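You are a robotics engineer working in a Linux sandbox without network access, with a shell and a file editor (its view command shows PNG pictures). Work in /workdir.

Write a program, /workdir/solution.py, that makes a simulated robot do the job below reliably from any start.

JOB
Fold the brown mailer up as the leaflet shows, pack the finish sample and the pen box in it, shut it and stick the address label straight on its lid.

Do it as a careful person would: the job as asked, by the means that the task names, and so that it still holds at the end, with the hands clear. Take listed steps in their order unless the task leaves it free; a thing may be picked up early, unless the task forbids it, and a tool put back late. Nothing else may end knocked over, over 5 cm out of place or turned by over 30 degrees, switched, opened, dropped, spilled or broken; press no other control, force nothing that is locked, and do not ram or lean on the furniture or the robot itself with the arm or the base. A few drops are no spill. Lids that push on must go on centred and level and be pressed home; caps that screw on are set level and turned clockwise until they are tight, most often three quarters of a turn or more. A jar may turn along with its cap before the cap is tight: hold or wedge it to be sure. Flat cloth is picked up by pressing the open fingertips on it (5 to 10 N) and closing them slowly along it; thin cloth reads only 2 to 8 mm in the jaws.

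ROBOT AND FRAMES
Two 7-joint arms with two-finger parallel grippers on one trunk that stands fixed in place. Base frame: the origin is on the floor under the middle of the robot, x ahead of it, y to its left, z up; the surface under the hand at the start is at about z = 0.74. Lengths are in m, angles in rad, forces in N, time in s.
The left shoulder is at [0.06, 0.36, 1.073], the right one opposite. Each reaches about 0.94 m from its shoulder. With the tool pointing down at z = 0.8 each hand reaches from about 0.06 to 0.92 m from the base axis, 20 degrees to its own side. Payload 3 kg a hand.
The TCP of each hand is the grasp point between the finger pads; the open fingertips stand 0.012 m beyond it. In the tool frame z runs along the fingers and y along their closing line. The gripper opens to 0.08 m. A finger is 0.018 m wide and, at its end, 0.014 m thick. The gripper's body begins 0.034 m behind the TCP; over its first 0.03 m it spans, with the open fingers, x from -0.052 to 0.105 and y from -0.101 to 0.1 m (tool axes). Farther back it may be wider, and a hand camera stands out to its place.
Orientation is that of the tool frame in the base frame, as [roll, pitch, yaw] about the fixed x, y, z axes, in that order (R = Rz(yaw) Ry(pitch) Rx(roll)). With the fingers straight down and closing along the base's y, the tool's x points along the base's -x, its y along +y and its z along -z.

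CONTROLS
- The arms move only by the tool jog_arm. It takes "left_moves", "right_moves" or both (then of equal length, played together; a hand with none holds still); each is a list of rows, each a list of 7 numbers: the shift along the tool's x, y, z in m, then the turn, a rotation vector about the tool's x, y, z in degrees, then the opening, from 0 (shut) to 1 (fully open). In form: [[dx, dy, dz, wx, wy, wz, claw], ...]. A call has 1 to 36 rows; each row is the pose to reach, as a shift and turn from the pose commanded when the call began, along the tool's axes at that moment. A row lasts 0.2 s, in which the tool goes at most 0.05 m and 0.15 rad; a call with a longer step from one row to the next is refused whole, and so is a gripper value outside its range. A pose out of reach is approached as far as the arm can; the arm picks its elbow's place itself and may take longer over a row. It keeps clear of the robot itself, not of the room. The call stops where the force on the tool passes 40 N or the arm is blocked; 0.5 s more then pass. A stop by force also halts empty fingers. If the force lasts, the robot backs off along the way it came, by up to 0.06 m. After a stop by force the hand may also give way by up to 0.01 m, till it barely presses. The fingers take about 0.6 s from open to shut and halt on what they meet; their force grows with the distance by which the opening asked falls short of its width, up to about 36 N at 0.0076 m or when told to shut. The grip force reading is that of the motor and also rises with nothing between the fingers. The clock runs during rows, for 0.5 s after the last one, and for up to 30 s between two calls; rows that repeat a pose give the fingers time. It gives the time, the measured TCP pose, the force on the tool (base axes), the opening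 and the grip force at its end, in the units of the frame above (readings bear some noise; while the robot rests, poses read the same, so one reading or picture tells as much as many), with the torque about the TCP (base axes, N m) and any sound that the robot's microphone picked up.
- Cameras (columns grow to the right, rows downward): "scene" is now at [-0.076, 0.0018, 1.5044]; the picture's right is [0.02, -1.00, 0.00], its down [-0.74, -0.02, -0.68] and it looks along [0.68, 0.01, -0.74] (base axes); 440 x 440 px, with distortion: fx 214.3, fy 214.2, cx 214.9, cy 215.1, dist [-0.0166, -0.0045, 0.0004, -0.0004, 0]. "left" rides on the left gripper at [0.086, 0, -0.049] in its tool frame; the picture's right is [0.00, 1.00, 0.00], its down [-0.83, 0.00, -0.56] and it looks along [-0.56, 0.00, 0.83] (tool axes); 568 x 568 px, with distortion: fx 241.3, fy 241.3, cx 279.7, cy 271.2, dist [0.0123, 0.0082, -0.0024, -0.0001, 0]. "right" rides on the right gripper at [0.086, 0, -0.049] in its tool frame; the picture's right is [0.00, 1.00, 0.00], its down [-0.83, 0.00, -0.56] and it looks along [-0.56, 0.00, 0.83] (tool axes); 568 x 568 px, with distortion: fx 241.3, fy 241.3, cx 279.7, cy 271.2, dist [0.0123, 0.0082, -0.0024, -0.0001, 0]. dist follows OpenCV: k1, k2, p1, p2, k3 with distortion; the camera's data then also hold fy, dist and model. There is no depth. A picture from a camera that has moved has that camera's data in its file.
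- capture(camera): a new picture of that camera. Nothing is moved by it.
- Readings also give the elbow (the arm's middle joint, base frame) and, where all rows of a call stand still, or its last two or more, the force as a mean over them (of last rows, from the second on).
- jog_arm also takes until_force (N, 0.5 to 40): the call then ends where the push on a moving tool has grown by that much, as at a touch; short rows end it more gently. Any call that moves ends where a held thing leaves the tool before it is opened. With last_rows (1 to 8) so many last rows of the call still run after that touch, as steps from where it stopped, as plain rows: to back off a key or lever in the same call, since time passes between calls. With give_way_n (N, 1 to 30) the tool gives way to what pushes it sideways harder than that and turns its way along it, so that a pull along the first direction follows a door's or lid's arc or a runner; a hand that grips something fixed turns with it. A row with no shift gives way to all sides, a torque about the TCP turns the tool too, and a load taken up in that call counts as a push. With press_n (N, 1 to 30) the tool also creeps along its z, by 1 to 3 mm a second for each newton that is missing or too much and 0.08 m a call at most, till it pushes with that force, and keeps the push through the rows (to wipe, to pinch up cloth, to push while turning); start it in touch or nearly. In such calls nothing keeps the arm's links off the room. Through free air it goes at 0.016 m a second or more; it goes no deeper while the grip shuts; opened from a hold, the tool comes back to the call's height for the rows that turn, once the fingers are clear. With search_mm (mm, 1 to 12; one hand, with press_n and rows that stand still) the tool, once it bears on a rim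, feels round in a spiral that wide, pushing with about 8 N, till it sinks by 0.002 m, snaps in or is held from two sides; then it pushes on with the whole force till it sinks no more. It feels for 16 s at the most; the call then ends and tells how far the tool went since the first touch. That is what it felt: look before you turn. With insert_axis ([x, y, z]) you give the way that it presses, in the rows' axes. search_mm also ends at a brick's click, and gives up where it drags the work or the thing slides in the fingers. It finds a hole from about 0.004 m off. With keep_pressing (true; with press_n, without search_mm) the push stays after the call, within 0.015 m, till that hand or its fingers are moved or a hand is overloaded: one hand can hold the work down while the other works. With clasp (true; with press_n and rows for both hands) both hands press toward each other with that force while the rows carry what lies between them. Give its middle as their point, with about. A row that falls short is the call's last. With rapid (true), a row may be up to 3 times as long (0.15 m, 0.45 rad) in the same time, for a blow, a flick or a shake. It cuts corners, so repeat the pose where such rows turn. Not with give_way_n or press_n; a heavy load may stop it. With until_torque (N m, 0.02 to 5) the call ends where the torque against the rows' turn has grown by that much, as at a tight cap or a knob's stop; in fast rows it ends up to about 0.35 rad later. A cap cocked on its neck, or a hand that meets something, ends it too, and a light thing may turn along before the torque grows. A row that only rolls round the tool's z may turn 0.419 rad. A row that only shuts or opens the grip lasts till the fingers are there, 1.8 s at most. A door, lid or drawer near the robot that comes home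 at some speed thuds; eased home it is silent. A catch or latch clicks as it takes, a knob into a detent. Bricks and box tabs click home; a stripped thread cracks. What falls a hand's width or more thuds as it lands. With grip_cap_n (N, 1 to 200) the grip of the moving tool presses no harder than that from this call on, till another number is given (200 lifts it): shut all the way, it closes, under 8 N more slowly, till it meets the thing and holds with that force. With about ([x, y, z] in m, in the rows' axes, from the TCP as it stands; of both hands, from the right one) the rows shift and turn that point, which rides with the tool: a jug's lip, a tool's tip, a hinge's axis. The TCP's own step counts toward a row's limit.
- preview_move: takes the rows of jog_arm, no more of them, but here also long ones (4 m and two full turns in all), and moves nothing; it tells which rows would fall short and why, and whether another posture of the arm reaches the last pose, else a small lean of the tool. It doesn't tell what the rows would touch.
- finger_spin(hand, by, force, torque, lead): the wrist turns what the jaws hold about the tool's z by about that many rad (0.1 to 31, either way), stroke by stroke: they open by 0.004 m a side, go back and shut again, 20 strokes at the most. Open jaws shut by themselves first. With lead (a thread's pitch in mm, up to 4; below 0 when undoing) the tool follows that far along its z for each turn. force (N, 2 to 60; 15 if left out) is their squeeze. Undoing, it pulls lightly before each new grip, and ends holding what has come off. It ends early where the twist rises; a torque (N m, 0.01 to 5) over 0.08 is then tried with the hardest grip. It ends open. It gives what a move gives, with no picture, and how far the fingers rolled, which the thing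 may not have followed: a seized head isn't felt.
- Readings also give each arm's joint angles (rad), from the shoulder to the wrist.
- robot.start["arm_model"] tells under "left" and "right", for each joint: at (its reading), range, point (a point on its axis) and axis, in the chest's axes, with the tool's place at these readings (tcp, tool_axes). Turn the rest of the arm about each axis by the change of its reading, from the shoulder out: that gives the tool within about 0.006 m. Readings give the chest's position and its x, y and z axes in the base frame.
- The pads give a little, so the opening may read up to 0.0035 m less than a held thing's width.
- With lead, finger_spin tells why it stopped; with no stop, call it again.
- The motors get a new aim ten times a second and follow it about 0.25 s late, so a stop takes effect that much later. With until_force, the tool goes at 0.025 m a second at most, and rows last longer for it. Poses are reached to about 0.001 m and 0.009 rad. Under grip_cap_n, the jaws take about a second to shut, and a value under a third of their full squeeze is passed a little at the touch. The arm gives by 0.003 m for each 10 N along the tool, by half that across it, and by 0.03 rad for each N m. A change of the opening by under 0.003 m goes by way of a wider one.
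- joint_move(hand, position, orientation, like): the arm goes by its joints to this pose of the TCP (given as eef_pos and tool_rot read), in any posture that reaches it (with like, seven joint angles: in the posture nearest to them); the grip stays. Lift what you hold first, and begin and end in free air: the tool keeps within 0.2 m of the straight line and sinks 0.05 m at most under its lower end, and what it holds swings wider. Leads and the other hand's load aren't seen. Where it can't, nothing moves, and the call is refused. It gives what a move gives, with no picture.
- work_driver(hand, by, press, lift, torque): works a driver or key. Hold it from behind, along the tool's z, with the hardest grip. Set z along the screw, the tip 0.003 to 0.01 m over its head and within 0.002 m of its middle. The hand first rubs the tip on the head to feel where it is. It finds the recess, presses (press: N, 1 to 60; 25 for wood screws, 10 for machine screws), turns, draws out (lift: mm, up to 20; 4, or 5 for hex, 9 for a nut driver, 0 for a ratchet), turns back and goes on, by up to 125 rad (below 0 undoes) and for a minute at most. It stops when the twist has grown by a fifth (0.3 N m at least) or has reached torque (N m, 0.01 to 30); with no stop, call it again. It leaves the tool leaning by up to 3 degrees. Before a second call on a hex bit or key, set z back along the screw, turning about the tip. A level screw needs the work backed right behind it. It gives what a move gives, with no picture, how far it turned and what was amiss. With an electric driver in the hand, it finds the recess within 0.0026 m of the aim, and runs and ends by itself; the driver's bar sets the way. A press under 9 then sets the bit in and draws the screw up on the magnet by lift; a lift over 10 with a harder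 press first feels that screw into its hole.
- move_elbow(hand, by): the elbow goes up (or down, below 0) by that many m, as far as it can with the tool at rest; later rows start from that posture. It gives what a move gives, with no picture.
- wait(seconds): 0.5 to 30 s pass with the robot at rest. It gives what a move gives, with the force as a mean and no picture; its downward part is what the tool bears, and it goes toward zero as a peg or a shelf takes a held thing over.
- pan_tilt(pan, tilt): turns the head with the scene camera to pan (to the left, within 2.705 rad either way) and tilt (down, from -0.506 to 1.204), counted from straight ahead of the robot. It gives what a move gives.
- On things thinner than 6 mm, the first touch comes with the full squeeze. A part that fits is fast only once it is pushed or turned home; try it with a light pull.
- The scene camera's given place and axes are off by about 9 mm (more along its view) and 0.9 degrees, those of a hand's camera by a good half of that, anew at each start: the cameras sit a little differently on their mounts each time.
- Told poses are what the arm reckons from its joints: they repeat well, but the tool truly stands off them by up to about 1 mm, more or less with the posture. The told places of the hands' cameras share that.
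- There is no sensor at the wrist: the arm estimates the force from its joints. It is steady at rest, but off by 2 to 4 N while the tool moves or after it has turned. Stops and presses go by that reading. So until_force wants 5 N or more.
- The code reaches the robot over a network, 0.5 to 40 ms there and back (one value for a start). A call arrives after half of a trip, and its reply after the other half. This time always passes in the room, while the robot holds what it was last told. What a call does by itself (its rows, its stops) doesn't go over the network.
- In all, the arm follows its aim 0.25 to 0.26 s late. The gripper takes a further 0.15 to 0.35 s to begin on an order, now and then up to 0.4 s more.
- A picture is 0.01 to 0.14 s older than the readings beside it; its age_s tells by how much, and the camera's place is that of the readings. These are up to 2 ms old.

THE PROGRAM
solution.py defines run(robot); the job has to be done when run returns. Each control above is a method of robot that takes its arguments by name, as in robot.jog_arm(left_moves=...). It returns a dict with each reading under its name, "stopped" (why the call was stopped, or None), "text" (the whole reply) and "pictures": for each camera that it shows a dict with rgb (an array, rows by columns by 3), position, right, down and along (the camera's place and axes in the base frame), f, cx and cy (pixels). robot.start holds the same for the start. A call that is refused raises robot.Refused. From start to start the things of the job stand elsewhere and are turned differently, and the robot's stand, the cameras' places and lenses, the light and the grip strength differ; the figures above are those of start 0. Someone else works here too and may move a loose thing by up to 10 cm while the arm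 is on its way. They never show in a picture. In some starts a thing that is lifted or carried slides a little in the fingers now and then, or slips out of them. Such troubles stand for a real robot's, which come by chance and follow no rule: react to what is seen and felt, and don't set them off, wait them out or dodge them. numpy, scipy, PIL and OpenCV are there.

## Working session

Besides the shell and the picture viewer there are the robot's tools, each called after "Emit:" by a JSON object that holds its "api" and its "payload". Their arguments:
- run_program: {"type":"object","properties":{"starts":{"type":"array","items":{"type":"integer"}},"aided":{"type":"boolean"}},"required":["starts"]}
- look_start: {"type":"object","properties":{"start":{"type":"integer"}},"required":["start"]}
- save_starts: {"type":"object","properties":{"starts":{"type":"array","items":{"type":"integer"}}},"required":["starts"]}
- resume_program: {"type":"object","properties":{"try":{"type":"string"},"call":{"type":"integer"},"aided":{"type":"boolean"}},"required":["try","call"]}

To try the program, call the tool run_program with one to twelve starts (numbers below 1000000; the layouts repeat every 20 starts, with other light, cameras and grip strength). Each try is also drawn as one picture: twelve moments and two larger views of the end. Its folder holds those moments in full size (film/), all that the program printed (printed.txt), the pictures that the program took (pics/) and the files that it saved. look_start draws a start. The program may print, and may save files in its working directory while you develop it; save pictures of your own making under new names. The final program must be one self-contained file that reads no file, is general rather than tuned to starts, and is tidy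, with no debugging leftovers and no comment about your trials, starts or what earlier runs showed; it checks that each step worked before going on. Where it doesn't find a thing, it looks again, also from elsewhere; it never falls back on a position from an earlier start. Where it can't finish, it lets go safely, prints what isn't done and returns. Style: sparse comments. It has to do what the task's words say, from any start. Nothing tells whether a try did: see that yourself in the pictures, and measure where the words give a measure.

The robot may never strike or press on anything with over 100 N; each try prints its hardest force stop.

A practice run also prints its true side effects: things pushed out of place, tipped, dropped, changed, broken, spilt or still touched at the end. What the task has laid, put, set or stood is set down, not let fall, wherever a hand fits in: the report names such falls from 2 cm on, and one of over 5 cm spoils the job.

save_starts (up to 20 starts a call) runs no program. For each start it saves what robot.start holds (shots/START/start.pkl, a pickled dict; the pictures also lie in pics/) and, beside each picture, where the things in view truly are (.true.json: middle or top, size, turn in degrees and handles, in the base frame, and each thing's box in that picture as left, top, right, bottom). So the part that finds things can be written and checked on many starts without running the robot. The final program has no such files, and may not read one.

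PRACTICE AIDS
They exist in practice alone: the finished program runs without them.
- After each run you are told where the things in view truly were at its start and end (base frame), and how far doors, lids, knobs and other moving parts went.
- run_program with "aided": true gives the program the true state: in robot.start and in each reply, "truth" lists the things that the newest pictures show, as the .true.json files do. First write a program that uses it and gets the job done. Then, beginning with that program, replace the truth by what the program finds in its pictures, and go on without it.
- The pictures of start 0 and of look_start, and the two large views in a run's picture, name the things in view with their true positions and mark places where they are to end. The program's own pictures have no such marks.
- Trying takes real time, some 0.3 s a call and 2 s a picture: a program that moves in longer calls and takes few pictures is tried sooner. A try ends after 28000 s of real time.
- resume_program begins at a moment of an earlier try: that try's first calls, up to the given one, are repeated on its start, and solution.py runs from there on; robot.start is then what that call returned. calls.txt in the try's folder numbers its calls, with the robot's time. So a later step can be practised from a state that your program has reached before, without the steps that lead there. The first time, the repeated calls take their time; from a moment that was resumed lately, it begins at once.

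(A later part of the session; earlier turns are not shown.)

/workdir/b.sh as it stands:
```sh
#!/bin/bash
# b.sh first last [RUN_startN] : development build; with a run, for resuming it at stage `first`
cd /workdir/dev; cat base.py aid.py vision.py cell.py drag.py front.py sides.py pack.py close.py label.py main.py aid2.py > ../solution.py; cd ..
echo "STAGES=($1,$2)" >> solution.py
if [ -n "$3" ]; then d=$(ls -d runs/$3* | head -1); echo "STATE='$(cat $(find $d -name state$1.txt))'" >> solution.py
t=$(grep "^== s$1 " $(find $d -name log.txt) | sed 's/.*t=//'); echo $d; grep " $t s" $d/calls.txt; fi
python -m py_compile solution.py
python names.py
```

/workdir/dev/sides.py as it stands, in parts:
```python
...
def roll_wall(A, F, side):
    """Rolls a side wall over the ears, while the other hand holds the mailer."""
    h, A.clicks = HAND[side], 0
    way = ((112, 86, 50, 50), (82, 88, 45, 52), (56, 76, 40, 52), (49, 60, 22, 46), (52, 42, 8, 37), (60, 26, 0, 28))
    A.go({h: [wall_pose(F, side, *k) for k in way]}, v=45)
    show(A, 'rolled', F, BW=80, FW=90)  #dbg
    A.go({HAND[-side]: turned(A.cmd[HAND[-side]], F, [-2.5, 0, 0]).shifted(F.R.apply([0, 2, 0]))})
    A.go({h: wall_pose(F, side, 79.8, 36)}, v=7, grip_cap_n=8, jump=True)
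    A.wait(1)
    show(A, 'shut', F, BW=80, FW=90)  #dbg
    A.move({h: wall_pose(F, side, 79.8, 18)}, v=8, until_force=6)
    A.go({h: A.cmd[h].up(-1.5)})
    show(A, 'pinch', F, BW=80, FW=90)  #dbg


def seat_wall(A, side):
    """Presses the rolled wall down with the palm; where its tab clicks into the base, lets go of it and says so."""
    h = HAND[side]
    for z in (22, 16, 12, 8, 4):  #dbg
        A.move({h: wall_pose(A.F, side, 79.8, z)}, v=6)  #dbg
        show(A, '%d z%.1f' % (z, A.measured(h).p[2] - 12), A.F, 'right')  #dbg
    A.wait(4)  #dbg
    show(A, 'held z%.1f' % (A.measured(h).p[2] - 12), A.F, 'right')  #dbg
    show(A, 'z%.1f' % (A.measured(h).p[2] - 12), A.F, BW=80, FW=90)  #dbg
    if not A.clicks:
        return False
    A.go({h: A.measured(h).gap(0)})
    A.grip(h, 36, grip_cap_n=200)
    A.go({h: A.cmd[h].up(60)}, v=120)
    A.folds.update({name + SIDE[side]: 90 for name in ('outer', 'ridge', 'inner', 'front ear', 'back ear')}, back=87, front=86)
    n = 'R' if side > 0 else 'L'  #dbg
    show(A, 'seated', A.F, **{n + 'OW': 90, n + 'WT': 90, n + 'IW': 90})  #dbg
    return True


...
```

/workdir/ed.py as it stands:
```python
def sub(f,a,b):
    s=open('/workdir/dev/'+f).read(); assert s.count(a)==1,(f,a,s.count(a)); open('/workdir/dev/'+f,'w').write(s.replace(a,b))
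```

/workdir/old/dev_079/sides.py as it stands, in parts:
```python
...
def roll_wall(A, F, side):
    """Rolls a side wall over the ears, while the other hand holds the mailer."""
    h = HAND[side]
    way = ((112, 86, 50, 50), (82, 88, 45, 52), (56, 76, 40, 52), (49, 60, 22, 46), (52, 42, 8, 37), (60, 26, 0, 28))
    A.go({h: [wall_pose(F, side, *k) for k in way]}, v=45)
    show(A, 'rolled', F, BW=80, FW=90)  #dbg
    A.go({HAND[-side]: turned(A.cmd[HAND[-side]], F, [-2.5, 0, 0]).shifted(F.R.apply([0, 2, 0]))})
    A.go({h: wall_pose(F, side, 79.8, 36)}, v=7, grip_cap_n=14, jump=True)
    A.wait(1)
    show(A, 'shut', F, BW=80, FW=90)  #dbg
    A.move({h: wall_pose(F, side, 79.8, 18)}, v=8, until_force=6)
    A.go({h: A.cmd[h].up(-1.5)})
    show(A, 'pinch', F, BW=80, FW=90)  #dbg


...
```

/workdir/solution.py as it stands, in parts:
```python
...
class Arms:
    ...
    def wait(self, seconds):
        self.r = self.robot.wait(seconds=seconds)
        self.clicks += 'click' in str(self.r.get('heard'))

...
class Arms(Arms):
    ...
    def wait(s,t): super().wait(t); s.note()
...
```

```bash
cd /workdir; cat dev/drag.py dev/front.py dev/pack.py dev/close.py dev/label.py
```

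```text
PRESS_POINTS = np.array([[side * x, y, 0] for side in (-1, 1) for x, y in (
    (30, -90), (65, -90), (105, -80), (125, -32), (170, -28), (170, 0), (170, 28), (125, 32), (105, 78), (60, 110),
    (85, 145), (100, 172), (50, 190), (15, 195), (40, 235), (60, -45), (60, 0), (60, 55), (110, 0), (20, 150))], float)


def sliding(side):
    """Wrist leaning away from the robot, so that the hand never lines up with the forearm."""
    return rot('z', -15 * side) * rot('y', 13) * plumb(180)


def drag(A, F, G):
    """Slides the flat blank toward G under the fingertips of both hands."""
    here, there = F.moved(0, MIDDLE), G.moved(0, MIDDLE)
    turn = wrap(there.yaw - here.yaw)
    if abs(turn) > 30:
        there = Frame(max(there.o[0] + 30, 390), there.o[1], there.yaw)
    far = np.linalg.norm(there.o - here.o)
    limit = 25 if far > 60 else 50
    there = Frame(*there.o[:2], here.yaw + np.clip(turn, -limit, limit))
    way = [Frame(*here.toward(there, t).o[:2], here.toward(there, t * t).yaw).moved(0, -MIDDLE) for t in np.linspace(0, 1, 9)]
    tracks = np.array([H.point(PRESS_POINTS) for H in way])
    usable = (tracks[..., 0].min(0) > A.edge + 25) & (tracks[..., 0].max(0) < A.edge + DEPTH - 65)
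    usable &= np.linalg.norm(tracks - feeder(A), axis=2).min(0) > 215
    apart = tracks[:, :, None] - tracks[:, None, :]
    score = np.minimum(apart[..., 1].min(0), 290) - 0.2 * np.abs(apart[..., 0].mean(0)) - 1e3 * ~(usable[:, None] & usable)
    picks = np.unravel_index(score.argmax(), score.shape)
    paths = {HAND[side]: [BASE.pose(p - [0, 0, 1.5], sliding(side), 0, (-8.8, 0, 12)) for p in tracks[:, i]]
             for side, i in zip(HAND, picks)}
    land(A, {h: path[0] for h, path in paths.items()}, 50)
    A.move(paths, v=22)
    show(A, 'dragged %.0f' % score.max(), way[-1])  #dbg
    A.F = way[-1]


def overlook(A):
    """Both hands look down on the flat blank."""
    x, y, _ = A.F.point([0, MIDDLE, 0])
    hover(A, dict(A.cmd), 50)
    for side in HAND:
        untwist(A, side)
    hover(A, {HAND[side]: Pose([max(x - 40, 380), y - side * 150, 130], sliding(side)) for side in HAND}, 50)
    return A.locate()


def align(A):
    """Slides the blank till it lies square, its front wall over the table's edge."""
    G = Frame(A.edge + 70, 80, -90)
    for _ in range(14):
        F = overlook(A)
        if (np.abs(G.local(F.o)) < [15, 4.5, 1]).all() and abs(wrap(F.yaw - G.yaw)) < 3:
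            return
        drag(A, F, G)
    raise Failed('the flat mailer could not be slid into place')
def leaning(side, deg):
    """Fingers closing along the mailer's y, camera outward, wrist leaning out to that side."""
    return rot('y', side * deg) * plumb(90 - 90 * side)


def on_pad(F, p, R, g, toward, over=0.0):
    """Puts p on the pad of the finger that lies toward the given direction, `over` mm from its tip."""
    return F.pose(p, R, g, (0, np.sign(R.apply([0, 1, 0]) @ toward) * g / 2, 12 - over))


def unwind(P, Q, t):
    """A pose between two, the camera passing on the robot's side so that the wrist stays in range."""
    def split(R):
        z = R.apply([0, 0, 1])
        axis = np.cross([0, 0, -1], z)
        tilt = axis / max(np.linalg.norm(axis), 1e-9) * np.arccos(np.clip(-z[2], -1, 1))
        x = (Rot.from_rotvec(-tilt) * R).apply([1, 0, 0])
        return np.r_[tilt, np.degrees(np.arctan2(x[1], x[0])) % 360]
    mean = (1 - t) * split(P.R) + t * split(Q.R)
    return Pose(P.p + t * (Q.p - P.p), Rot.from_rotvec(mean[:3]) * plumb(mean[3]), Q.g)


def hover(A, goals, height):
    """Rises to the given height, crosses over and stays there."""
    def high(P):
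        return P.up(max(0.0, height - P.p[2]))
    ends = {h: (high(A.cmd[h]), high(P)) for h, P in goals.items()}
    A.go({h: [P] + [unwind(P, Q, t) for t in (0.33, 0.67, 1)] for h, (P, Q) in ends.items()})


def park(A, *sides):
    hover(A, {HAND[side]: Pose([590, -side * 360, 290], plumb(180), 80) for side in sides}, 230)


def untwist(A, side):
    """Working close to its shoulder can wind an arm up; this unwinds it high above the table."""
    h = HAND[side]
    q = A.r[h + '_joint angles']
    if abs(q[2]) > 0.8 or abs(q[4]) > 1.8:
        park(A, side)
        A.r = A.robot.move_elbow(hand=h, by=0.3)
        print('untwist', h, q, A.r[h + '_joint angles'])  #dbg
        A.rejoint(h, [0, 0, 0, 2.15, 0, 1, 0])
        print(A.r[h + '_joint angles'])  #dbg


def land(A, goals, height=90):
    hover(A, goals, height)
    A.go({h: P.up(max(0.0, 24 - P.p[2])) for h, P in goals.items()}, v=200)
    A.go(goals, v=14)


def touch_down(A, h, depth):
    """Lowers what the hand holds till it meets the table; returns the height of the fingertips."""
    need(A.move({h: A.cmd[h].up(-depth)}, v=8, until_force=6), 'the card in the %s hand does not reach the table' % h)
    return A.measured(h).p[2] - 12


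def fork(A, h):
    """Shuts the fingers on a panel whose edge lies on one of them, which turns the panel up."""
    for _ in range(3):
        if A.layers(h) > 1:
            A.grip(h, 20)
            A.grip(h, 0)
    return A.layers(h) == 1


def between(a, b, step):
    a, b = np.array(a, float), np.array(b, float)
    return [a + t * (b - a) for t in steps(0, 1, step / max(np.abs(b - a).max(), 1e-6))]


def under_front(F, y, z, lean):
    return on_pad(F, [30, y, z], rot('x', lean) * plumb(0), 54, [0, -1, 0], 14)


def front_grip(F, side, x, lean, roll=0.0, g=0.0, r=40.0):
    """The hand on the front wall, r from its crease, about which it rolls the wall outward."""
    p = np.array([side * x, -51.5, 1.5]) + rot('x', roll).apply([0, 0, r])
    return F.pose(p, rot('x', roll) * leaning(side, lean), g)


def catch_front(A, F):
    """Lifts the front wall where it overhangs the table; tells whether the right hand has got hold of it."""
    pin = F.pose([-25, 195, -2], leaning(-1, 18), 56, (8.8, 0, 12))
    goals = {'left': pin.up(1), 'right': under_front(F, -124, 26, 20)}
    hover(A, goals, 90)
    A.swivel('left', 0)
    A.swivel('right', 1.3)
    land(A, goals)
    A.go({'right': [under_front(F, -124, 0, 20), under_front(F, -108, 0, 20), under_front(F, -105, 28, 25),
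                    under_front(F, -99, 50, 35)]}, v=40)
    show(A, 'under', F)  #dbg
    A.go({'right': A.cmd['right'].shifted(F.R.apply([0, -8, -9])).gap(20)}, v=6)
    A.go({'left': [pin.up(20), pin.shifted(F.R.apply([-50, 30, 40])), pin.shifted(F.R.apply([-140, 30, 60]))],
          'right': A.cmd['right'].gap(0)})
    A.wait(0.5)
    show(A, 'fgrip', F)  #dbg
    if fork(A, 'right'):
        return True
    A.go({'right': [under_front(F, -99, 50, 35), under_front(F, -135, 40, 20)]}, v=40)
    return False


def raise_front(A, F):
    """Creases the front wall and keeps hold of it."""
    A.go({'right': [front_grip(F, 1, 30, 0, roll, r=42) for roll in steps(35, 0, 8)]})
    r = touch_down(A, 'right', 22)
    show(A, 'r%.0f' % r, F)  #dbg
    A.go({'right': [front_grip(F, 1, 30, 0, roll, r=r) for roll in steps(0, -32, 8)]})
    A.wait(8)
    show(A, 'f122', F, FW=122)  #dbg
    A.go({'right': [front_grip(F, 1, 30, 0, roll, r=r) for roll in steps(-32, 14, 8)]})
    A.grip('right', 24)
    A.go({'right': front_grip(F, 1, 30, 20, 14, 24), 'left': under_flap(F, 240, 120)})
    show(A, 'loose', F, FW=68)  #dbg
    need(A.pinch('right'), 'the front wall has slipped away')


def under_flap(F, y, z):
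    return on_pad(F, [0, y, z], rot('x', -35) * plumb(180), 38, [0, 1, 0], 14)


def flap_grip(F, r, wall, flap):
    """The hand on the tuck flap, r from its crease; back wall and lid lie in line. Angles are to the table."""
    return F.pose([0, *([51.5, 1.5] + 158.7 * cs(wall) + r * cs(flap))], rot('x', flap - 90) * plumb(180))


def catch_flap(A, F):
    """Seesaws the blank on the table's edge at F, so that a finger gets under the tuck flap, and grips that."""
    for _ in range(3):
        A.go({'right': front_grip(F, 1, 30, 20).up(1), 'left': under_flap(F, 282, 100)}, v=120)
        A.go({'right': front_grip(F, 1, 30, 20, 12).up(-10)}, v=20)
        show(A, 'tipped', F, 'left')  #dbg
        A.go({'left': under_flap(F, 282, 33)}, v=100)
        A.go({'left': under_flap(F, 252, 33)}, v=40)
        show(A, 'in', F)  #dbg
        A.go({'right': front_grip(F, 1, 30, 20)})
        A.grip('right', 60)
        if fork(A, 'left'):
            break
        show(A, 'missed', F)  #dbg
        A.grip('left', 38)
        A.go({'left': under_flap(F, 282, 33)}, v=40)
        need(A.pinch('right'), 'the front wall has slipped away')
    need(A.layers('left') == 1, 'the tuck flap could not be gripped')
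    show(A, 'shut', F)  #dbg
    A.go({'left': [flap_grip(F, 36, 0, a) for a in steps(55, 90, 8)]}, v=60)
    r = touch_down(A, 'left', 26)
    show(A, 'r%.0f' % r, F, TF=90)  #dbg
    A.go({'left': [flap_grip(F, r, 0, a) for a in steps(90, 62, 8)]})
    need(A.pinch('right'), 'the front wall has slipped away')
    show(A, 'flap', F, TF=62)  #dbg
    return r - 1.5


def raise_back(A, F, G, r):
    """Swings back wall and lid up while carrying the blank to G, then folds them far over."""
    last = (0, 62, 0, 0)
    for stage in ((45, 50, -8, 0.4), (86, 68, 3, 0.9), (42, 56, 2, 1)):
        way = [(F.toward(G, t), wall, flap, roll) for wall, flap, roll, t in between(last, stage, 6)]
        A.go({'left': [flap_grip(H, r, wall, flap) for H, wall, flap, _ in way],
              'right': [front_grip(H, 1, 30, 20, roll).up(1) for H, _, _, roll in way]}, v=140)
        last = stage
        show(A, stage, way[-1][0], BW=stage[0], TF=stage[1] - stage[0], FW=90 - stage[2])  #dbg
    A.go({'right': front_grip(G, 1, 30, 20, 18)})
    A.grip('right', 30)
    show(A, 'relaxed', G)  #dbg
    land(A, {'right': G.pose([184, 0, -5], leaning(1, 12), 58, (8.8, 0, 12))}, 85)
    show(A, 'held', G)  #dbg
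    A.go({'left': [flap_grip(G, r + 3, *k) for k in between((42, 52), (100, 82), 6)]}, v=140)
    show(A, 'b100', G, BW=100, TF=-18)  #dbg
    A.go({'left': [flap_grip(G, r + 3, *k) for k in between((100, 82), (151, 125), 6)]}, v=140)
    show(A, 'b153', G, BW=147, TF=-24)  #dbg
    A.wait(10)
    need(A.layers('left'), 'the tuck flap has slipped away')
    A.go({'left': [flap_grip(G, r + 3, *k) for k in between((151, 125), (82, 84), 7)]}, v=160)
    show(A, 'b84', G, BW=84, TF=0)  #dbg
    A.grip('left', 50)
    A.go({'left': A.cmd['left'].up(55)})
    show(A, 'bfree', G, 'scene', BW=77)  #dbg




DEPTH = 410


def pull_near(A, name):
    """Finds a thing; where it lies by the leaflet, slides it forward under the fingertips, so that the hand has room."""
    for _ in range(3):
        place, top = find(A, name)
        excess = place.o[0] + np.abs(cs(place.yaw)) @ [32, 101] - (A.edge + DEPTH + 17)
        if excess < 0 or place.o[1] > 410:
            break
        P = BASE.pose(place.o + [0, 0, top - 2.5], rot('y', -12) * plumb(180), 0, (8.8, 0, 12))
        hover(A, {'left': P.shifted([-60, 0, 0])}, 70)
        A.go({'left': [P.up(50), P.up(8)]}, v=120)
        A.go({'left': P}, v=14)
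        A.move({'left': P.shifted([-excess - 20, 0, 0])}, v=22)
        A.go({'left': A.cmd['left'].up(50)})
        A.places[name] = Frame(place.o[0] - excess - 20, place.o[1], place.yaw)
    return facing(place), top


def pick(A, P, width):
    """Takes what lies at P; tells whether it is as wide as it should be, and lets go if not."""
    hover(A, {'left': P}, 70)
    if not A.move({'left': P}, v=50) and abs(A.grip('left', 0) - width) < 5:
        return True
    let_go(A, width)
    return False


def let_go(A, width):
    A.grip('left', width + 16)
    A.go({'left': A.cmd['left'].up(70)}, v=150)


def holds(A, width):
    return abs(A.measured('left').g - width) < 5


def transfer(A, P, Q, width):
    """Carries a thing from P to Q and sets it down there."""
    if pick(A, P, width):
        start = A.cmd['left'].up(max(30, Q.p[2] - P.p[2] + 12))
        above = Q.up(start.p[2] - Q.p[2])
        A.move({'left': [start] + [unwind(start, above, t) for t in (0.5, 1)] + [Q.up(10)]}, v=150)
        show(A, 'carried')  #dbg
        if holds(A, width):
            A.move({'left': A.cmd['left'].up(Q.p[2] - A.cmd['left'].p[2])}, v=18)
        let_go(A, width)


def pile_up(A):
    """Lays the sample clear of the work and the pen box across it, to go into the box as one; returns the sample's place."""
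    spares = [Frame(x, y, 180) for x in (590, 645, 700) for y in (450, 495)]
    for _ in range(7):
        S, _ = pull_near(A, 'finish sample')
        if S.o[0] < 575 or S.o[1] < 435:
            pen = A.places['pen box'] or find(A, 'pen box')[0]
            spare = max(spares, key=lambda G: min(np.linalg.norm(G.o - pen.o), 135))
            transfer(A, S.pose([0, 0, 6], plumb(0), 80), spare.pose([0, 0, 6.5], plumb(0)), 53)
            A.places['finish sample'] = spare
            continue
        seat = facing(S.moved(-20, 0, 90))
        pen, top = pull_near(A, 'pen box')
        if top > 17 and (np.abs(seat.local(pen.o)) < [7, 5, 1]).all() and abs(wrap(pen.yaw - seat.yaw, 180)) < 7:
            return S
        transfer(A, pen.pose([0, 0, top - 11], plumb(0), 60), seat.pose([0, 0, 24], plumb(0)), 25)
        A.places['pen box'] = seat
    raise Failed('the pen box could not be laid on the finish sample')


def shows(A, view, name, place, top):
    """Tells whether the view shows the thing lying at that place."""
    share, found = A.outline(view, name, place, top)
    verify(A, name, found, view, 'shows %.2f d%s' % (share, place.local(found.o).round(1)))  #dbg
    return share > 0.5 and np.linalg.norm(found.o - place.o) < 10


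def pack(A):
    """Lowers the sample into the box by its near end, the pen box riding on it."""
    pick(A, pile_up(A).pose([15, 0, 7], plumb(0), 80), 53)
    P = A.F.pose([0, -11, 19], plumb(-90))
    A.go({'left': A.cmd['left'].up(20)}, v=60)
    A.go({'left': [unwind(A.cmd['left'], P.up(8).shifted(A.F.R.apply([-230, 50, 0])), t) for t in (0.5, 1)]}, v=150)
    A.go({'left': P.up(62).shifted(A.F.R.apply([-190, -15, 0]))}, v=100)
    dump(A, 'load', [A.see(c) for c in CAMERAS], P=enc(A.cmd['left']))  #dbg
    F = A.locate(CAMERAS)
    P = F.pose([0, -11, 19], plumb(-90))
    A.go({'left': P.up(62).shifted(F.R.apply([0, -15, 0]))}, v=150)
    show(A, 'above', F)  #dbg
    dump(A, 'load', [A.see(c) for c in CAMERAS], P=enc(A.cmd['left']))  #dbg
    A.go({'left': [P.up(h).shifted(F.R.apply([0, -4, 0])) for h in (60, 25)] + [P.up(10)]}, v=60)
    A.go({'left': P}, v=20)
    let_go(A, 51)
    show(A, 'packed', F)  #dbg
    dump(A, 'packed', [A.see(c) for c in CAMERAS], F=ft(F))  #dbg
HINGE = np.array([0, 53, 60.7])


def wing_grip(F, side, angle, g=0):
    u, v = 44 * cs(angle)
    return F.pose(HINGE + [side * (72 + u), -v - 2, 58], rot('z', -side * angle) * leaning(side, 10), g)


def wing_pose(F, side, u, v, g, lid=88):
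    """The inner finger's pad, u outside the wing's crease and v inside the lid, which stands open by `lid`."""
    R = rot('x', 90 - lid)
    return on_pad(F, HINGE + R.apply([side * (72 + u), -v, 62]), R * from_side(side, 25), g, [0, -1, -1])


def both(pose, F, *rows):
    return {HAND[side]: [pose(F, side, *row) for row in rows] for side in HAND}


def crease_wings(A, F):
    grips = {HAND[side]: wing_grip(F, side, 0, 40) for side in HAND}
    hover(A, {HAND[side]: F.pose([side * 170, -20, 100], plumb(-90), 40) for side in HAND}, 0)
    hover(A, {HAND[side]: grips[HAND[side]].shifted(F.R.apply([side * 80, 0, 50])) for side in HAND}, 0)
    hover(A, grips, 180)
    for h in HANDS:
        A.swivel(h, 0)
    A.go(grips, v=100)
    A.go(both(wing_grip, F, (0,)))
    show(A, 'wings', F, L=2)  #dbg
    for side in HAND:
        A.go({HAND[side]: [wing_grip(F, side, a) for a in steps(0, 100, 10)]})
        show(A, 'spun', F, **{'LR'[side > 0] + 'LW': 100})  #dbg
        A.go({HAND[side]: [wing_grip(F, side, a) for a in steps(100, 40, 10)]})
        show(A, 'back', F, **{'LR'[side > 0] + 'LW': 48})  #dbg
    A.go(both(wing_grip, F, (40, 30)))
    A.go({h: A.cmd[h].up(40) for h in HANDS}, v=100)
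    A.go({HAND[side]: A.cmd[HAND[side]].shifted(F.R.apply([side * 70, 0, 0])) for side in HAND})
    show(A, 'creased', F, LLW=50, RLW=50)  #dbg


def fold_wings(A, F):
    hover(A, {HAND[side]: wing_pose(F, side, 80, 12, 56) for side in HAND}, 0)
    A.go(both(wing_pose, F, (45, 12, 56)))
    show(A, 'beside', F)  #dbg
    A.go(both(wing_pose, F, (32, 12, 56), (18, 22, 56), (0, 26, 56)), v=40)
    show(A, 'square', F, 'right', LLW=90, RLW=90)  #dbg
    A.go(both(wing_pose, F, (-15, 22, 56)), v=40)
    show(A, 'in', F, LLW=122, RLW=122)  #dbg
    A.go(both(wing_pose, F, (-15, 21, 26)), v=20)
    show(A, 'near', F, LLW=122, RLW=122)  #dbg
    A.go(both(wing_pose, F, (-17, 1, 0)), v=15, jump=True)
    A.wait(0.5)
    show(A, 'pinch', F, 'right', LLW=172, RLW=172)  #dbg
    leave_wing(A, F, 1, 88)


def leave_wing(A, F, side, lid):
    h = HAND[side]
    A.go({h: [wing_pose(F, side, *k, lid) for k in ((-14, 24, 30), (2, 26, 34))]}, v=20)
    A.go({h: wing_pose(F, side, 70, 26, 34, lid)})
    show(A, 'free', F, **{'LR'[side > 0] + 'LW': 95})  #dbg


def on_lid(lid, s):
    """A point (y, z) on the lid's outer face, s from its hinge."""
    return HINGE[1:] + s * cs(180 - lid) + 1.5 * cs(90 - lid)


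def on_flap(lid, flap, r):
    return HINGE[1:] + 99.5 * cs(180 - lid) + r * cs(180 - lid + flap) + 1.5 * cs(90 - lid + flap)


def roof(F, lid, flap, r, s):
    """One fingertip on the tuck flap and the other on the lid."""
    front, rear = on_flap(lid, flap, r), on_lid(lid, s)
    y, z = rear - front
    return F.pose([12, *(front + rear) / 2], rot('x', np.degrees(np.arctan2(z, y))) * plumb(0), np.hypot(y, z))


def bend_flap(A, F):
    def pushing(flap):
        return on_pad(F, [12, *on_flap(60, flap, 44) + [14, 0]], plumb(0), 46, [0, -1, 0])
    A.go({'left': [wing_pose(F, -1, -15, 1, 0, lid) for lid in steps(88, 60, 7)]})
    show(A, 'tilted', F, L=32)  #dbg
    hover(A, {'right': pushing(-25).shifted(F.R.apply([130, 0, 0]))}, 235)
    hover(A, {'right': pushing(-25)}, 235)
    A.go({'right': [pushing(a) for a in steps(-40, 50, 15)]}, v=60)
    show(A, 'f50', F, TF=50)  #dbg
    A.go({'right': roof(F, 60, 112, 36, 60)}, v=40)
    show(A, 'roof', F, 'left', TF=112)  #dbg
    leave_wing(A, F, -1, 60)


def tuck(A, F):
    for k in ((48, 112, 36, 58), (36, 112, 35, 54), (25, 110, 31, 52)):
        A.go({'right': roof(F, *k)}, v=30)
        show(A, k[0], F, L=92 - k[0], TF=k[1])  #dbg
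    def pressing(lid, lean, g):
        return on_pad(F, [12, *on_lid(lid, 52)], rot('x', lean) * plumb(0), g, [0, 1, 0])
    A.go({'right': pressing(21, 15, 70)}, v=6, w=8)
    show(A, 'let', F, 'left', L=71, TF=104)  #dbg
    A.go({'right': pressing(8, 0, 70)}, v=20)
    show(A, 'l8', F, L=84, TF=96)  #dbg
    A.move({'right': pressing(0, 0, 70).up(-12)}, v=10, until_force=18)
    show(A, 'home z%.1f' % (A.measured('right').p[2] - 12), F, L=90, TF=90)  #dbg
    A.go({'right': A.cmd['right'].up(60)}, v=60)
    show(A, 'shut', F, 'left', BW=91, L=92, TF=88)  #dbg




LABEL_X = 19


def label_grip(L, y, z, g=0, slope=57, x=16):
    """The right hand at the label's near right corner, its pads sloping up toward the robot."""
    return L.pose([x, y, z], rot('x', 90 - slope) * rot('y', 75) * plumb(180), g)


def upright(L):
    """The label's place, its y pointing into the feeder."""
    return L.moved(0, 0, 180) if wrap(L.yaw) > 0 else L


def feeder(A):
    return upright(A.places['address label']).point([0, 43, 0])


def fetch_label(A, L):
    L = upright(L)
    A.swivel('right', 0)
    hover(A, {'right': label_grip(L, -7, 74, 48, x=85)}, 130)
    A.go({'right': label_grip(L, -7, 74, 48, x=85)}, v=100)
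    A.go({'right': label_grip(L, -7, 74, 48)}, v=50)
    lab(A, 'open', L)  #dbg
    A.go({'right': label_grip(L, -17, 86, 16)}, v=12)
    lab(A, 'near', L)  #dbg
    A.go({'right': label_grip(L, -19, 88)}, jump=True)
    A.wait(0.7)
    lab(A, 'shut', L)  #dbg
    A.go({'right': [label_grip(L, 1, 128), label_grip(L, 1, 150)]}, v=30)
    lab(A, 'off', L)  #dbg
    dump(A, 'peeled', [A.see(c) for c in ('right', 'scene')], P=enc(A.cmd['right']))  #dbg


def thumb(L, x, y, z):
    return L.pose([x, y, z], leaning(-1, 20), 0, (8.8, 0, 12))


def stick_label(A, F):
    L = F.moved(LABEL_X, 2)
    A.go({'right': label_grip(L, 5, 150)}, v=150)
    hover(A, {'left': thumb(L, -70, 32, 90)}, 120)
    A.go({'right': label_grip(L, 5, 122), 'left': thumb(L, -70, 32, 90)}, v=60)
    lab(A, 'above', F, 'right left')  #dbg
    dump(A, 'hanging', [A.see(c) for c in HANDS], P=enc(A.cmd['right']))  #dbg
    A.go({'right': label_grip(L, -12, 92, slope=68)}, v=20)
    lab(A, 'laid', F, 'right left')  #dbg
    A.go({'left': thumb(L, -17, 32, 70)}, v=100)
    A.move({'left': thumb(L, -17, 32, 52)}, v=10, until_force=8)
    A.go({'left': A.cmd['left'].up(-2)})
    lab(A, 'held', F)  #dbg
    A.go({'right': label_grip(L, -11, 92, 14, 68)})
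    lab(A, 'opened', F)  #dbg
    A.go({'right': label_grip(L, -40, 86, 14, 68)}, v=15)
    lab(A, 'pull', F)  #dbg
    A.go({'right': label_grip(L, -60, 110, 14, 68, 150)})
    lab(A, 'away', F, 'right left')  #dbg
    A.go({'left': thumb(L, -17, 32, 120)}, v=40)
    lab(A, 'free', F, 'right left')  #dbg


def press_label(A):
    """Presses the label on all over, from the end that is stuck to the other."""
    L = A.F.moved(LABEL_X, 0)
    park(A, 1)
    hover(A, {'left': L.pose([0, 31, 70], plumb(-90))}, 110)
    for y in (31, 15, 0, -15, -31):
        for gap in (0, 28):
            P = L.pose([0, y, 70], plumb(-90), gap)
            A.go({'left': [A.cmd['left'].up(10), P]}, v=50)
            need(A.move({'left': P.up(-20)}, v=12, until_force=7), 'the lid gives way under the label')
            show(A, 'dab z%.1f' % (A.measured('left').p[2] - 12), A.F)  #dbg
    A.go({'left': A.cmd['left'].up(12)}, v=30)
    A.go({'left': L.pose([0, 20, 150], plumb(-90), 80)})
    lab(A, 'done', A.F, 'left')  #dbg
    dump(A, 'stuck', [A.see(c) for c in CAMERAS], F=ft(A.F))  #dbg
```

Emit:
{"api": "resume_program", "payload": {"try": "079_start21", "call": 137, "aided": true}}

```text
start 21: the program ran to its end; ended at 265 s after 23 calls; force stops 0; side effects: parcel front is still touched; parcel left side is still touched; parcel left inner is still touched; picture: runs/080_start21/film.png
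truly, at the start (base frame, m): brown mailer middle [0.505, -0.067, 0.741], turned -94.0 degrees; finish sample middle [0.55, 0.23, 0.748], turned -93.0 degrees; brown mailer inside top [0.509, -0.067, 0.743], turned -94.0 degrees; pen box middle [0.737, 0.15, 0.748], turned 17.0 degrees; address label middle [0.598, -0.364, 0.815], turned -58.0 degrees; label feeder middle [0.635, -0.341, 0.777], turned -58.0 degrees; brown mailer left inner wall middle [0.518, 0.11, 0.741], turned to -0.0 degrees (shut 90.0, open 0.0); brown mailer right back ear middle [0.578, -0.175, 0.741], turned to 0.0 degrees (shut 90.0, open 0.0); brown mailer right inner wall middle [0.493, -0.244, 0.741], turned to -0.0 degrees (shut 90.0, open 0.0); brown mailer right lid wing middle [0.659, -0.172, 0.741], turned to 0.0 degrees (shut 90.0, open 0.0); brown mailer right wall top middle [0.495, -0.213, 0.741], turned to -0.0 degrees (shut 90.0, open 0.0); brown mailer left wall top middle [0.516, 0.078, 0.741], turned to -0.0 degrees (shut 90.0, open 0.0); brown mailer right outer wall middle [0.497, -0.18, 0.741], turned to -0.0 degrees (shut 90.0, open 0.0); brown mailer left back ear middle [0.592, 0.03, 0.741], turned to 0.0 degrees (shut 90.0, open 0.0); brown mailer left outer wall middle [0.513, 0.046, 0.741], turned to -0.0 degrees (shut 90.0, open 0.0); brown mailer left lid wing middle [0.672, 0.015, 0.741], turned to 0.0 degrees (shut 90.0, open 0.0)
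truly, at the end (base frame, m): brown mailer middle [0.479, 0.106, 0.741], turned -90.0 degrees; finish sample middle [0.591, 0.449, 0.748], turned -180.0 degrees; brown mailer inside top [0.483, 0.106, 0.743], turned -90.0 degrees; pen box middle [0.612, 0.448, 0.765], turned 90.0 degrees; brown mailer left front ear middle [0.45, 0.186, 0.77], turned to 89.5 degrees (shut 90.0, open 0.0); brown mailer left inner wall middle [0.479, 0.18, 0.776], turned to 115.3 degrees (shut 90.0, open 0.0); brown mailer left outer wall middle [0.479, 0.19, 0.771], turned to 89.9 degrees (shut 90.0, open 0.0); brown mailer left wall top middle [0.479, 0.187, 0.802], turned to 56.8 degrees (shut 90.0, open 0.0); brown mailer right front ear middle [0.428, 0.004, 0.77], turned to -0.1 degrees (shut 90.0, open 0.0); brown mailer left back ear middle [0.514, 0.187, 0.774], turned to 89.5 degrees (shut 90.0, open 0.0); brown mailer front wall middle [0.427, 0.106, 0.771], turned to 90.0 degrees (shut 90.0, open 0.0); brown mailer right outer wall middle [0.479, -0.007, 0.742], turned to 0.9 degrees (shut 90.0, open 0.0); brown mailer back wall middle [0.537, 0.107, 0.771], turned to 77.9 degrees (shut 90.0, open 0.0); brown mailer left lid wing middle [0.548, 0.2, 0.849], turned to 1.4 degrees (shut 90.0, open 0.0); brown mailer right wall top middle [0.479, -0.039, 0.743], turned to 0.5 degrees (shut 90.0, open 0.0); brown mailer right back ear middle [0.537, 0.004, 0.769], turned to -1.0 degrees (shut 90.0, open 0.0)
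truly, parts that move: brown mailer left inner wall turns from 90 (shut) to 0 (open) degrees: -0 at the start, -0 to 115.3 on the way, 115.3 at the end; brown mailer right back ear turns from 90 (shut) to 0 (open) degrees: 0 at the start, -8 to 0.5 on the way, -1 at the end; brown mailer right inner wall turns from 90 (shut) to 0 (open) degrees: -0 at the start, -0 to 1.2 on the way, 0.3 at the end; brown mailer right lid wing turns from 90 (shut) to 0 (open) degrees: 0 at the start, 0 to 0.5 on the way, 0.4 at the end; brown mailer right wall top turns from 90 (shut) to 0 (open) degrees: -0 at the start, -0.4 to 0.7 on the way, 0.5 at the end; brown mailer left wall top turns from 90 (shut) to 0 (open) degrees: -0 at the start, -0.3 to 69.9 on the way, 56.8 at the end; brown mailer right outer wall turns from 90 (shut) to 0 (open) degrees: -0 at the start, -1.5 to 2.5 on the way, 0.9 at the end; brown mailer left back ear turns from 90 (shut) to 0 (open) degrees: 0 at the start, -1.1 to 172 on the way, 89.5 at the end
FAILED the left wall did not roll in
```

```bash
cd /workdir; ./lg 080_start21 7; echo; ./lg 079_start21 7 8
```

```text
== s7 [0.0,0.4,-0.1,2.5,1.4,1.0,0.2] [0.9,0.5,-0.1,2.2,1.8,0.4,-2.4] t=235.7
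carried t=237 M(0 -1 2) 0/0 LBE=94 LFE=94 [87.4 81.0 0.1 0.2] l(7 -5 5|72.0) r(2 -2 3|2.9)
loc#1 t=237 0.99 d(-0.4 -0.3 -0.3) err(-0.4 0.7 -0.3)
beside t=241 M(0 -1 2) 0/0  [87.4 78.3 0.1 0.2] l(4 -2 3|78.1) r(0 -1 2|2.9)
under t=244 M(-5 -3 25) 0/16 ROW=2 [72.6 77.4 0.1 0.2] l(3 -3 3|78.1) r(0 -1 0|2.9)
down t=245 M(0 0 2) 0/0 LLW=2 LOW=34 [87.4 6.5 5.6] l(4 -4 2|78.1) r(0 0 2|2.9)
up t=247 M(0 -1 2) 0/0 LOW=88 L=6 [87.4 5.8 5.1] l(3 -3 4|78.1) r(2 0 2|2.9)
over t=249 M(1 0 2) 0/0 LBE=97 LOW=90 [87.5 77.1 69.9 54.3] l(5 -3 11|49.7)e(0 0 2/0) r(2 -1 0|2.9)
off t=252 M(0 -1 2) 0/0 LBE=88 LOW=46 [87.4 33.4 24.4] l(3 -2 2|0.0) r(0 -1 2|2.9)
loc#2 t=252 0.90 d(-0.1 0.8 0.4) err(-0.4 1.6 0.1)
loc#3 t=252 0.81 d(-0.0 -0.0 -0.0) err(-0.5 1.5 0.1)
loc#4 t=252 0.53 d(-0.9 0.0 -0.3) err(-1.3 1.6 -0.2)
rolled t=257 M(0 -2 2) -0/0 LFE=92 LOW=89 [87.5 76.9 63.0 92.9] l(4 -2 5|28.1) r(-2 1 1|2.9)
shut t=262 M(-3 -2 4) -0/1 LFE=90 [90.0 77.4 56.9 112.5] l(7 -1 0|14.4) r(-3 -2 4|2.9)
STOP 263.7 stopped in row 7 (left hand): the force on the tool changed by as much as was asked; the c [] []
pinch t=264 M(-1 -2 2) -0/0 LBE=90 [90.0 77.9 57.1 114.7] l(3 -1 1|13.3) r(-4 -1 3|2.9)
FAILED the left wall did not roll in

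== s7 [0.0,0.4,-0.1,2.5,1.4,1.0,0.2] [0.9,0.5,-0.1,2.2,1.8,0.4,-2.4] t=235.7
carried t=237 M(0 -1 2) 0/0  l(7 -5 5|72.0) r(2 -2 3|2.9)
loc#15 t=237 0.99 d(-0.4 -0.5 -0.3) err(-0.4 0.5 -0.3)
beside t=241 M(0 0 2) 0/0 BW=78 l(3 -2 3|78.1) r(0 -2 2|2.9)
under t=244 M(-5 -3 25) 0/16 FW=72 ROW=2 l(3 -2 3|78.1) r(0 -1 1|2.9)
down t=245 M(0 1 2) 0/0 FW=87 LIW=6 LOW=35 LWT=6 l(4 -3 3|78.1) r(0 0 2|2.9)
up t=247 M(0 0 2) 0/0 LOW=89 L=6 l(3 -3 4|78.1) r(1 0 2|2.9)
over t=249 M(1 0 2) 0/0 BW=77 LBE=97 LIW=56 LOW=91 LWT=69 l(4 -2 12|49.7)e(0 0 2/0) r(3 -1 2|2.9)
off t=252 M(0 0 2) 0/0 LIW=25 LOW=46 LWT=33 l(3 -2 3|0.0) r(0 -1 2|2.9)
loc#16 t=252 0.80 d(0.0 0.8 0.4) err(-0.4 1.3 0.1)
loc#17 t=252 0.80 d(-0.0 0.0 -0.0) err(-0.4 1.3 0.1)
loc#18 t=252 0.57 d(-0.4 0.3 -0.1) err(-0.7 1.6 0.0)
rolled t=258 M(0 -1 2) -0/0 BW=77 FW=88 LBE=89 LFE=92 LIW=97 LOW=89 LWT=60 l(4 -2 4|27.7) r(-1 0 2|2.9)
shut t=262 M(-3 -1 6) -0/2 BW=77 FW=90 LFE=90 LIW=115 LWT=56 l(6 -1 0|13.7) r(-2 -2 5|2.9)e(-1 0 2/1)
STOP 264.7 stopped in row 8 (left hand): the force on the tool changed by as much as was asked; the c [] []
pinch t=265 M(0 -1 2) -0/0 BW=78 FW=90 LIW=122 l(0 -2 3|9.0) r(-1 0 2|2.9)
behind t=275 M(0 -1 2) -0/0 LIW=120 LWT=59 l(-1 -2 5|8.6) r(1 2 0|71.6)
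in t=278 M(0 -1 2) -0/0 RBE=135 RLW=2 l(-3 -3 4|8.6) r(3 2 0|71.6)
pinch t=280 M(0 -2 3) -1/1 BW=81 RBE=172 l(-3 -3 6|9.0)e(0 0 2/0) r(4 3 1|4.3)
STOP 283.4 stopped in row 12 (left hand): the force on the tool changed by as much as was asked; the  [] []
z16.7 t=283 M(0 -1 2) -1/0 BW=87 FW=84 LIW=101 LWT=79 l(-1 -2 4|9.4) r(2 1 1|4.0)
free t=288 M(0 1 2) -0/0 FW=82 RBE=100 l(0 2 0|9.4) r(1 2 0|72.0)
behind t=289 M(0 0 2) -0/0  l(0 0 0|9.4) r(1 1 1|72.0)e(-2 0 0/1)
in t=292 M(0 0 2) -0/0 RFE=136 l(-1 0 -1|9.4) r(1 1 0|72.0)
pinch t=294 M(0 2 1) 1/0 FW=87 RFE=172 l(0 1 -1|9.4) r(0 0 3|4.0)
STOP 296.3 stopped in row 8 (left hand): the force on the tool changed by as much as was asked; the c [] []
   heard click
z16.8 t=296 M(0 2 2) 1/0 FW=87 BW? l(0 -2 3|9.4) r(0 3 0|4.0) heard: click
seated t=299 M(-2 0 2) 2/0 LIW=99 LOW=90 LWT=80 l(0 -1 2|36.4) r(0 0 0|4.0)
loc#19 t=304 0.97 d(-0.6 0.7 2.2) err(1.0 0.9 0.4) LWT=90/80 LIW=90/99 RFE=93/172
taken t=308 M(0 0 2) -0/0 FW=87 l(-3 -1 -1|2.9) r(1 4 0|4.0)
free t=312 M(-1 0 2) 1/0 RFE=103 l(-2 1 -1|2.9) r(0 0 -1|72.0)
== s8 [0.5,0.3,-0.0,2.6,1.7,0.5,-2.7] [0.6,0.5,-0.1,2.4,1.8,0.9,0.4] t=311.5
carried t=313 M(-2 0 2) 0/0  l(-2 1 0|2.9) r(0 0 -1|72.0)
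loc#20 t=313 0.97 d(-0.7 1.2 0.1) err(1.3 1.2 0.1) LWT=90/80 LIW=90/99 RFE=93/103
beside t=317 M(-1 -1 2) -0/0 LLW=0 l(-2 1 -2|2.9) r(0 -2 0|78.1)
under t=320 M(5 -2 33) -0/8 FW=82 l(-3 0 -2|2.9) r(2 0 1|78.1)
down t=321 M(0 0 2) -0/0 FW=87 RIW=5 ROW=34 RWT=6 l(-3 2 0|2.9) r(2 1 -2|78.1)
up t=323 M(-1 -1 2) -0/0  ROW? l(-3 2 0|2.9) r(3 0 0|78.1)
over t=325 M(-1 -1 1) -0/0 RFE=101 RIW=33 ROW=91 RWT=89 BW? l(-4 0 -1|2.9) r(1 0 8|49.7)
off t=328 M(-1 -1 2) -0/0 RFE=94 RIW=13 ROW=46 RWT=46 l(-2 2 -2|2.9) r(0 -1 1|0.0)
loc#21 t=328 0.86 d(0.5 0.7 -0.2) err(1.9 1.8 -0.1) LWT=90/80 LIW=90/99 RWT=34/46 RIW=24/13
loc#22 t=328 0.87 d(-0.1 -0.0 0.0) err(1.7 1.8 -0.1) LWT=90/80 LIW=90/99 RWT=34/46 RIW=24/13
loc#23 t=328 0.55 d(-0.3 0.0 -0.1) err(1.6 1.9 -0.2) LWT=90/80 LIW=90/99
rolled t=333 M(-1 -2 2) 0/0 FW=88 RBE=90 RFE=90 RIW=57 ROW=89 RWT=98 BW? l(-1 1 -2|2.9) r(-1 1 3|28.4)
shut t=338 M(2 -2 5) 0/2 FW=90 RIW=95 RWT=76 BW? l(2 1 1|2.9) r(-4 2 -1|14.4)
STOP 340.1 stopped in row 7 (right hand): the force on the tool changed by as much as was asked; the  [] []
pinch t=341 M(0 -2 1) 0/0 FW=90 RIW=104 RWT=70 BW? l(-2 2 -1|2.9) r(-2 -2 1|11.9)
STOP 344.1 stopped in row 13 (right hand): the force on the tool changed by as much as was asked; the [] []
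   heard click
z15.5 t=344 M(0 -2 2) 0/0 FW=90 RIW=90 RWT=91 BW? l(-5 1 -1|2.9) r(4 1 6|9.4) heard: click
seated t=348 M(0 -2 2) 0/0 RIW=89 ROW=90 RWT=90 l(-4 1 -1|2.9) r(1 1 -1|36.4)
```

```bash
cd /workdir; python - <<'E'
from ed import sub
sub('sides.py','grip_cap_n=8,','grip_cap_n=14,')
sub('sides.py','A.wait(4)  #dbg','A.wait(10 if A.clicks else 2)  #dbg')
E
./b.sh 7 7 079_start21; echo "FINE[:]=['FW','BW','LWT','LIW']" >> solution.py
```

```text
runs/079_start21
137 235.7 s jog_arm
```

Emit:
{"api": "resume_program", "payload": {"try": "079_start21", "call": 137, "aided": true}}

```text
start 21: the program ran to its end; ended at 307 s after 52 calls; force stops 0; side effects: parcel front is still touched; picture: runs/081_start21/film.png
truly, at the start (base frame, m): brown mailer middle [0.505, -0.067, 0.741], turned -94.0 degrees; finish sample middle [0.55, 0.23, 0.748], turned -93.0 degrees; brown mailer inside top [0.509, -0.067, 0.743], turned -94.0 degrees; pen box middle [0.737, 0.15, 0.748], turned 17.0 degrees; address label middle [0.598, -0.364, 0.815], turned -58.0 degrees; label feeder middle [0.635, -0.341, 0.777], turned -58.0 degrees; brown mailer left inner wall middle [0.518, 0.11, 0.741], turned to -0.0 degrees (shut 90.0, open 0.0); brown mailer right back ear middle [0.578, -0.175, 0.741], turned to 0.0 degrees (shut 90.0, open 0.0); brown mailer right inner wall middle [0.493, -0.244, 0.741], turned to -0.0 degrees (shut 90.0, open 0.0); brown mailer right lid wing middle [0.659, -0.172, 0.741], turned to 0.0 degrees (shut 90.0, open 0.0); brown mailer right wall top middle [0.495, -0.213, 0.741], turned to -0.0 degrees (shut 90.0, open 0.0); brown mailer left wall top middle [0.516, 0.078, 0.741], turned to -0.0 degrees (shut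 90.0, open 0.0); brown mailer right outer wall middle [0.497, -0.18, 0.741], turned to -0.0 degrees (shut 90.0, open 0.0); brown mailer left back ear middle [0.592, 0.03, 0.741], turned to 0.0 degrees (shut 90.0, open 0.0); brown mailer left outer wall middle [0.513, 0.046, 0.741], turned to -0.0 degrees (shut 90.0, open 0.0); brown mailer left lid wing middle [0.672, 0.015, 0.741], turned to 0.0 degrees (shut 90.0, open 0.0)
truly, at the end (base frame, m): brown mailer middle [0.485, 0.109, 0.742], turned -93.0 degrees; finish sample middle [0.591, 0.449, 0.748], turned -180.0 degrees; brown mailer inside top [0.489, 0.109, 0.743], turned -93.0 degrees; pen box middle [0.612, 0.448, 0.765], turned 90.0 degrees; address label middle [0.598, -0.364, 0.815], turned -58.0 degrees; brown mailer left front ear middle [0.459, 0.19, 0.771], turned to 89.4 degrees (shut 90.0, open 0.0); brown mailer right inner wall middle [0.477, -0.069, 0.743], turned to 0.3 degrees (shut 90.0, open 0.0); brown mailer right wall top middle [0.478, -0.037, 0.742], turned to 0.3 degrees (shut 90.0, open 0.0); brown mailer front wall middle [0.433, 0.111, 0.771], turned to 87.9 degrees (shut 90.0, open 0.0); brown mailer left wall top middle [0.489, 0.189, 0.801], turned to 79.7 degrees (shut 90.0, open 0.0); brown mailer right front ear middle [0.428, 0.009, 0.77], turned to -0.1 degrees (shut 90.0, open 0.0); brown mailer left inner wall middle [0.489, 0.185, 0.773], turned to 99.5 degrees (shut 90.0, open 0.0); brown mailer left outer wall middle [0.489, 0.192, 0.771], turned to 89.6 degrees (shut 90.0, open 0.0); brown mailer right outer wall middle [0.48, -0.004, 0.742], turned to 0.7 degrees (shut 90.0, open 0.0); brown mailer left back ear middle [0.519, 0.188, 0.771], turned to 89.4 degrees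 (shut 90.0, open 0.0); brown mailer right back ear middle [0.512, 0.033, 0.77], turned to 103.5 degrees (shut 90.0, open 0.0)
truly, parts that move: brown mailer left inner wall turns from 90 (shut) to 0 (open) degrees: -0 at the start, -0 to 121.9 on the way, 99.5 at the end; brown mailer right back ear turns from 90 (shut) to 0 (open) degrees: 0 at the start, -1 to 172 on the way, 103.5 at the end; brown mailer right inner wall turns from 90 (shut) to 0 (open) degrees: -0 at the start, -0 to 0.3 on the way, 0.3 at the end; brown mailer right lid wing turns from 90 (shut) to 0 (open) degrees: 0 at the start, 0 to 2.7 on the way, 1.5 at the end; brown mailer right wall top turns from 90 (shut) to 0 (open) degrees: -0 at the start, -0 to 0.3 on the way, 0.3 at the end; brown mailer left wall top turns from 90 (shut) to 0 (open) degrees: -0 at the start, -0 to 80.4 on the way, 79.7 at the end; brown mailer right outer wall turns from 90 (shut) to 0 (open) degrees: -0 at the start, -0 to 2.5 on the way, 0.7 at the end; brown mailer left back ear turns from 90 (shut) to 0 (open) degrees: 0 at the start, 0 to 97.4 on the way, 89.4 at the end
```

```bash
cd /workdir; ./lg 081_start21 7 | tail -n +13
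```

```text
rolled t=258 M(-1 -1 2) -0/0 LBE=89 LFE=92 LOW=89 [87.8 76.5 61.3 94.7] l(4 -2 4|28.1) r(-2 0 1|2.9)
shut t=262 M(-3 -1 6) -0/3 LFE=90 [90.2 77.2 55.9 114.4] l(5 -1 -1|14.0) r(0 -2 5|2.9)e(0 0 2/1)
STOP 264.8 stopped in row 9 (left hand): the force on the tool changed by as much as was asked; the c [] []
pinch t=266 M(0 -2 1) -0/0  [90.2 77.9 56.1 121.9] l(-1 -1 3|9.4) r(-1 0 4|2.9)
behind t=275 M(0 -1 2) -0/0  [90.1 79.2 59.7 119.9] l(-2 -1 3|9.0) r(1 2 -1|71.6)
in t=278 M(0 -2 2) -0/0 RBE=135 RLW=2 [90.1 79.4 60.1 119.4] l(-4 -3 4|9.0) r(3 1 0|72.0)
pinch t=280 M(1 -2 3) -1/1 RBE=172 [90.1 81.2 60.5 119.0] l(-3 -1 5|9.0) r(3 3 2|4.3)
22 z25.8 t=282 M(1 -2 2) -1/1  [90.1 82.2 60.9 118.7] l(-4 -2 11|9.0)e(0 0 4/0) r(3 2 1|4.3)
16 z21.8 t=283 M(0 -1 2) -0/0  [87.4 86.3 62.2 117.5] l(-3 -1 14|9.0)e(0 1 6/0) r(2 1 0|4.0)
12 z18.5 t=285 M(0 -1 2) -0/0  [86.2 86.5 62.7 117.0] l(-3 -1 17|9.0)e(0 2 6/0) r(2 0 0|4.0)
8 z17.6 t=286 M(0 -1 2) -0/0  [81.5 86.7 70.0 110.1] l(-4 -1 25|9.4)e(0 2 10/1) r(2 0 0|4.0)
4 z17.0 t=287 M(1 -1 2) -0/0  [81.6 86.9 75.0 105.2] l(-7 -3 36|9.4)e(0 2 13/1) r(1 1 0|4.0)
held z16.5 t=290 M(1 -1 2) -0/0  [82.2 87.0 80.3 100.0] l(-7 -3 34|9.4)e(0 2 12/1) r(1 2 0|4.0)
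z16.5 t=290 M(1 -1 2) -0/0  [82.2 87.0 80.3 100.0] l(-7 -3 34|9.4)e(0 2 12/1) r(1 2 0|4.0)
seated t=294 M(-2 3 2) -3/0 LOW=90 [82.3 86.9 79.8 99.4] l(-2 -1 -1|36.4) r(0 0 0|4.0)
loc#5 t=298 0.94 d(-0.8 4.8 -3.2) err(1.1 1.6 0.1) LWT=90/80 LIW=90/99 RBE=93/172
taken t=302 M(-2 -1 2) -0/0  [88.3 87.2 79.7 99.5] l(-5 0 -2|2.9) r(0 1 0|4.0)
free t=307 M(-3 0 2) -0/0 RBE=104 [87.9 87.8 79.7 99.5] l(-4 2 -2|2.9) r(0 2 0|71.6)
== s8 [0.5,0.3,-0.1,2.6,1.5,0.6,-2.7] [0.6,0.5,-0.1,2.4,2.0,0.9,0.3] t=306.9
```

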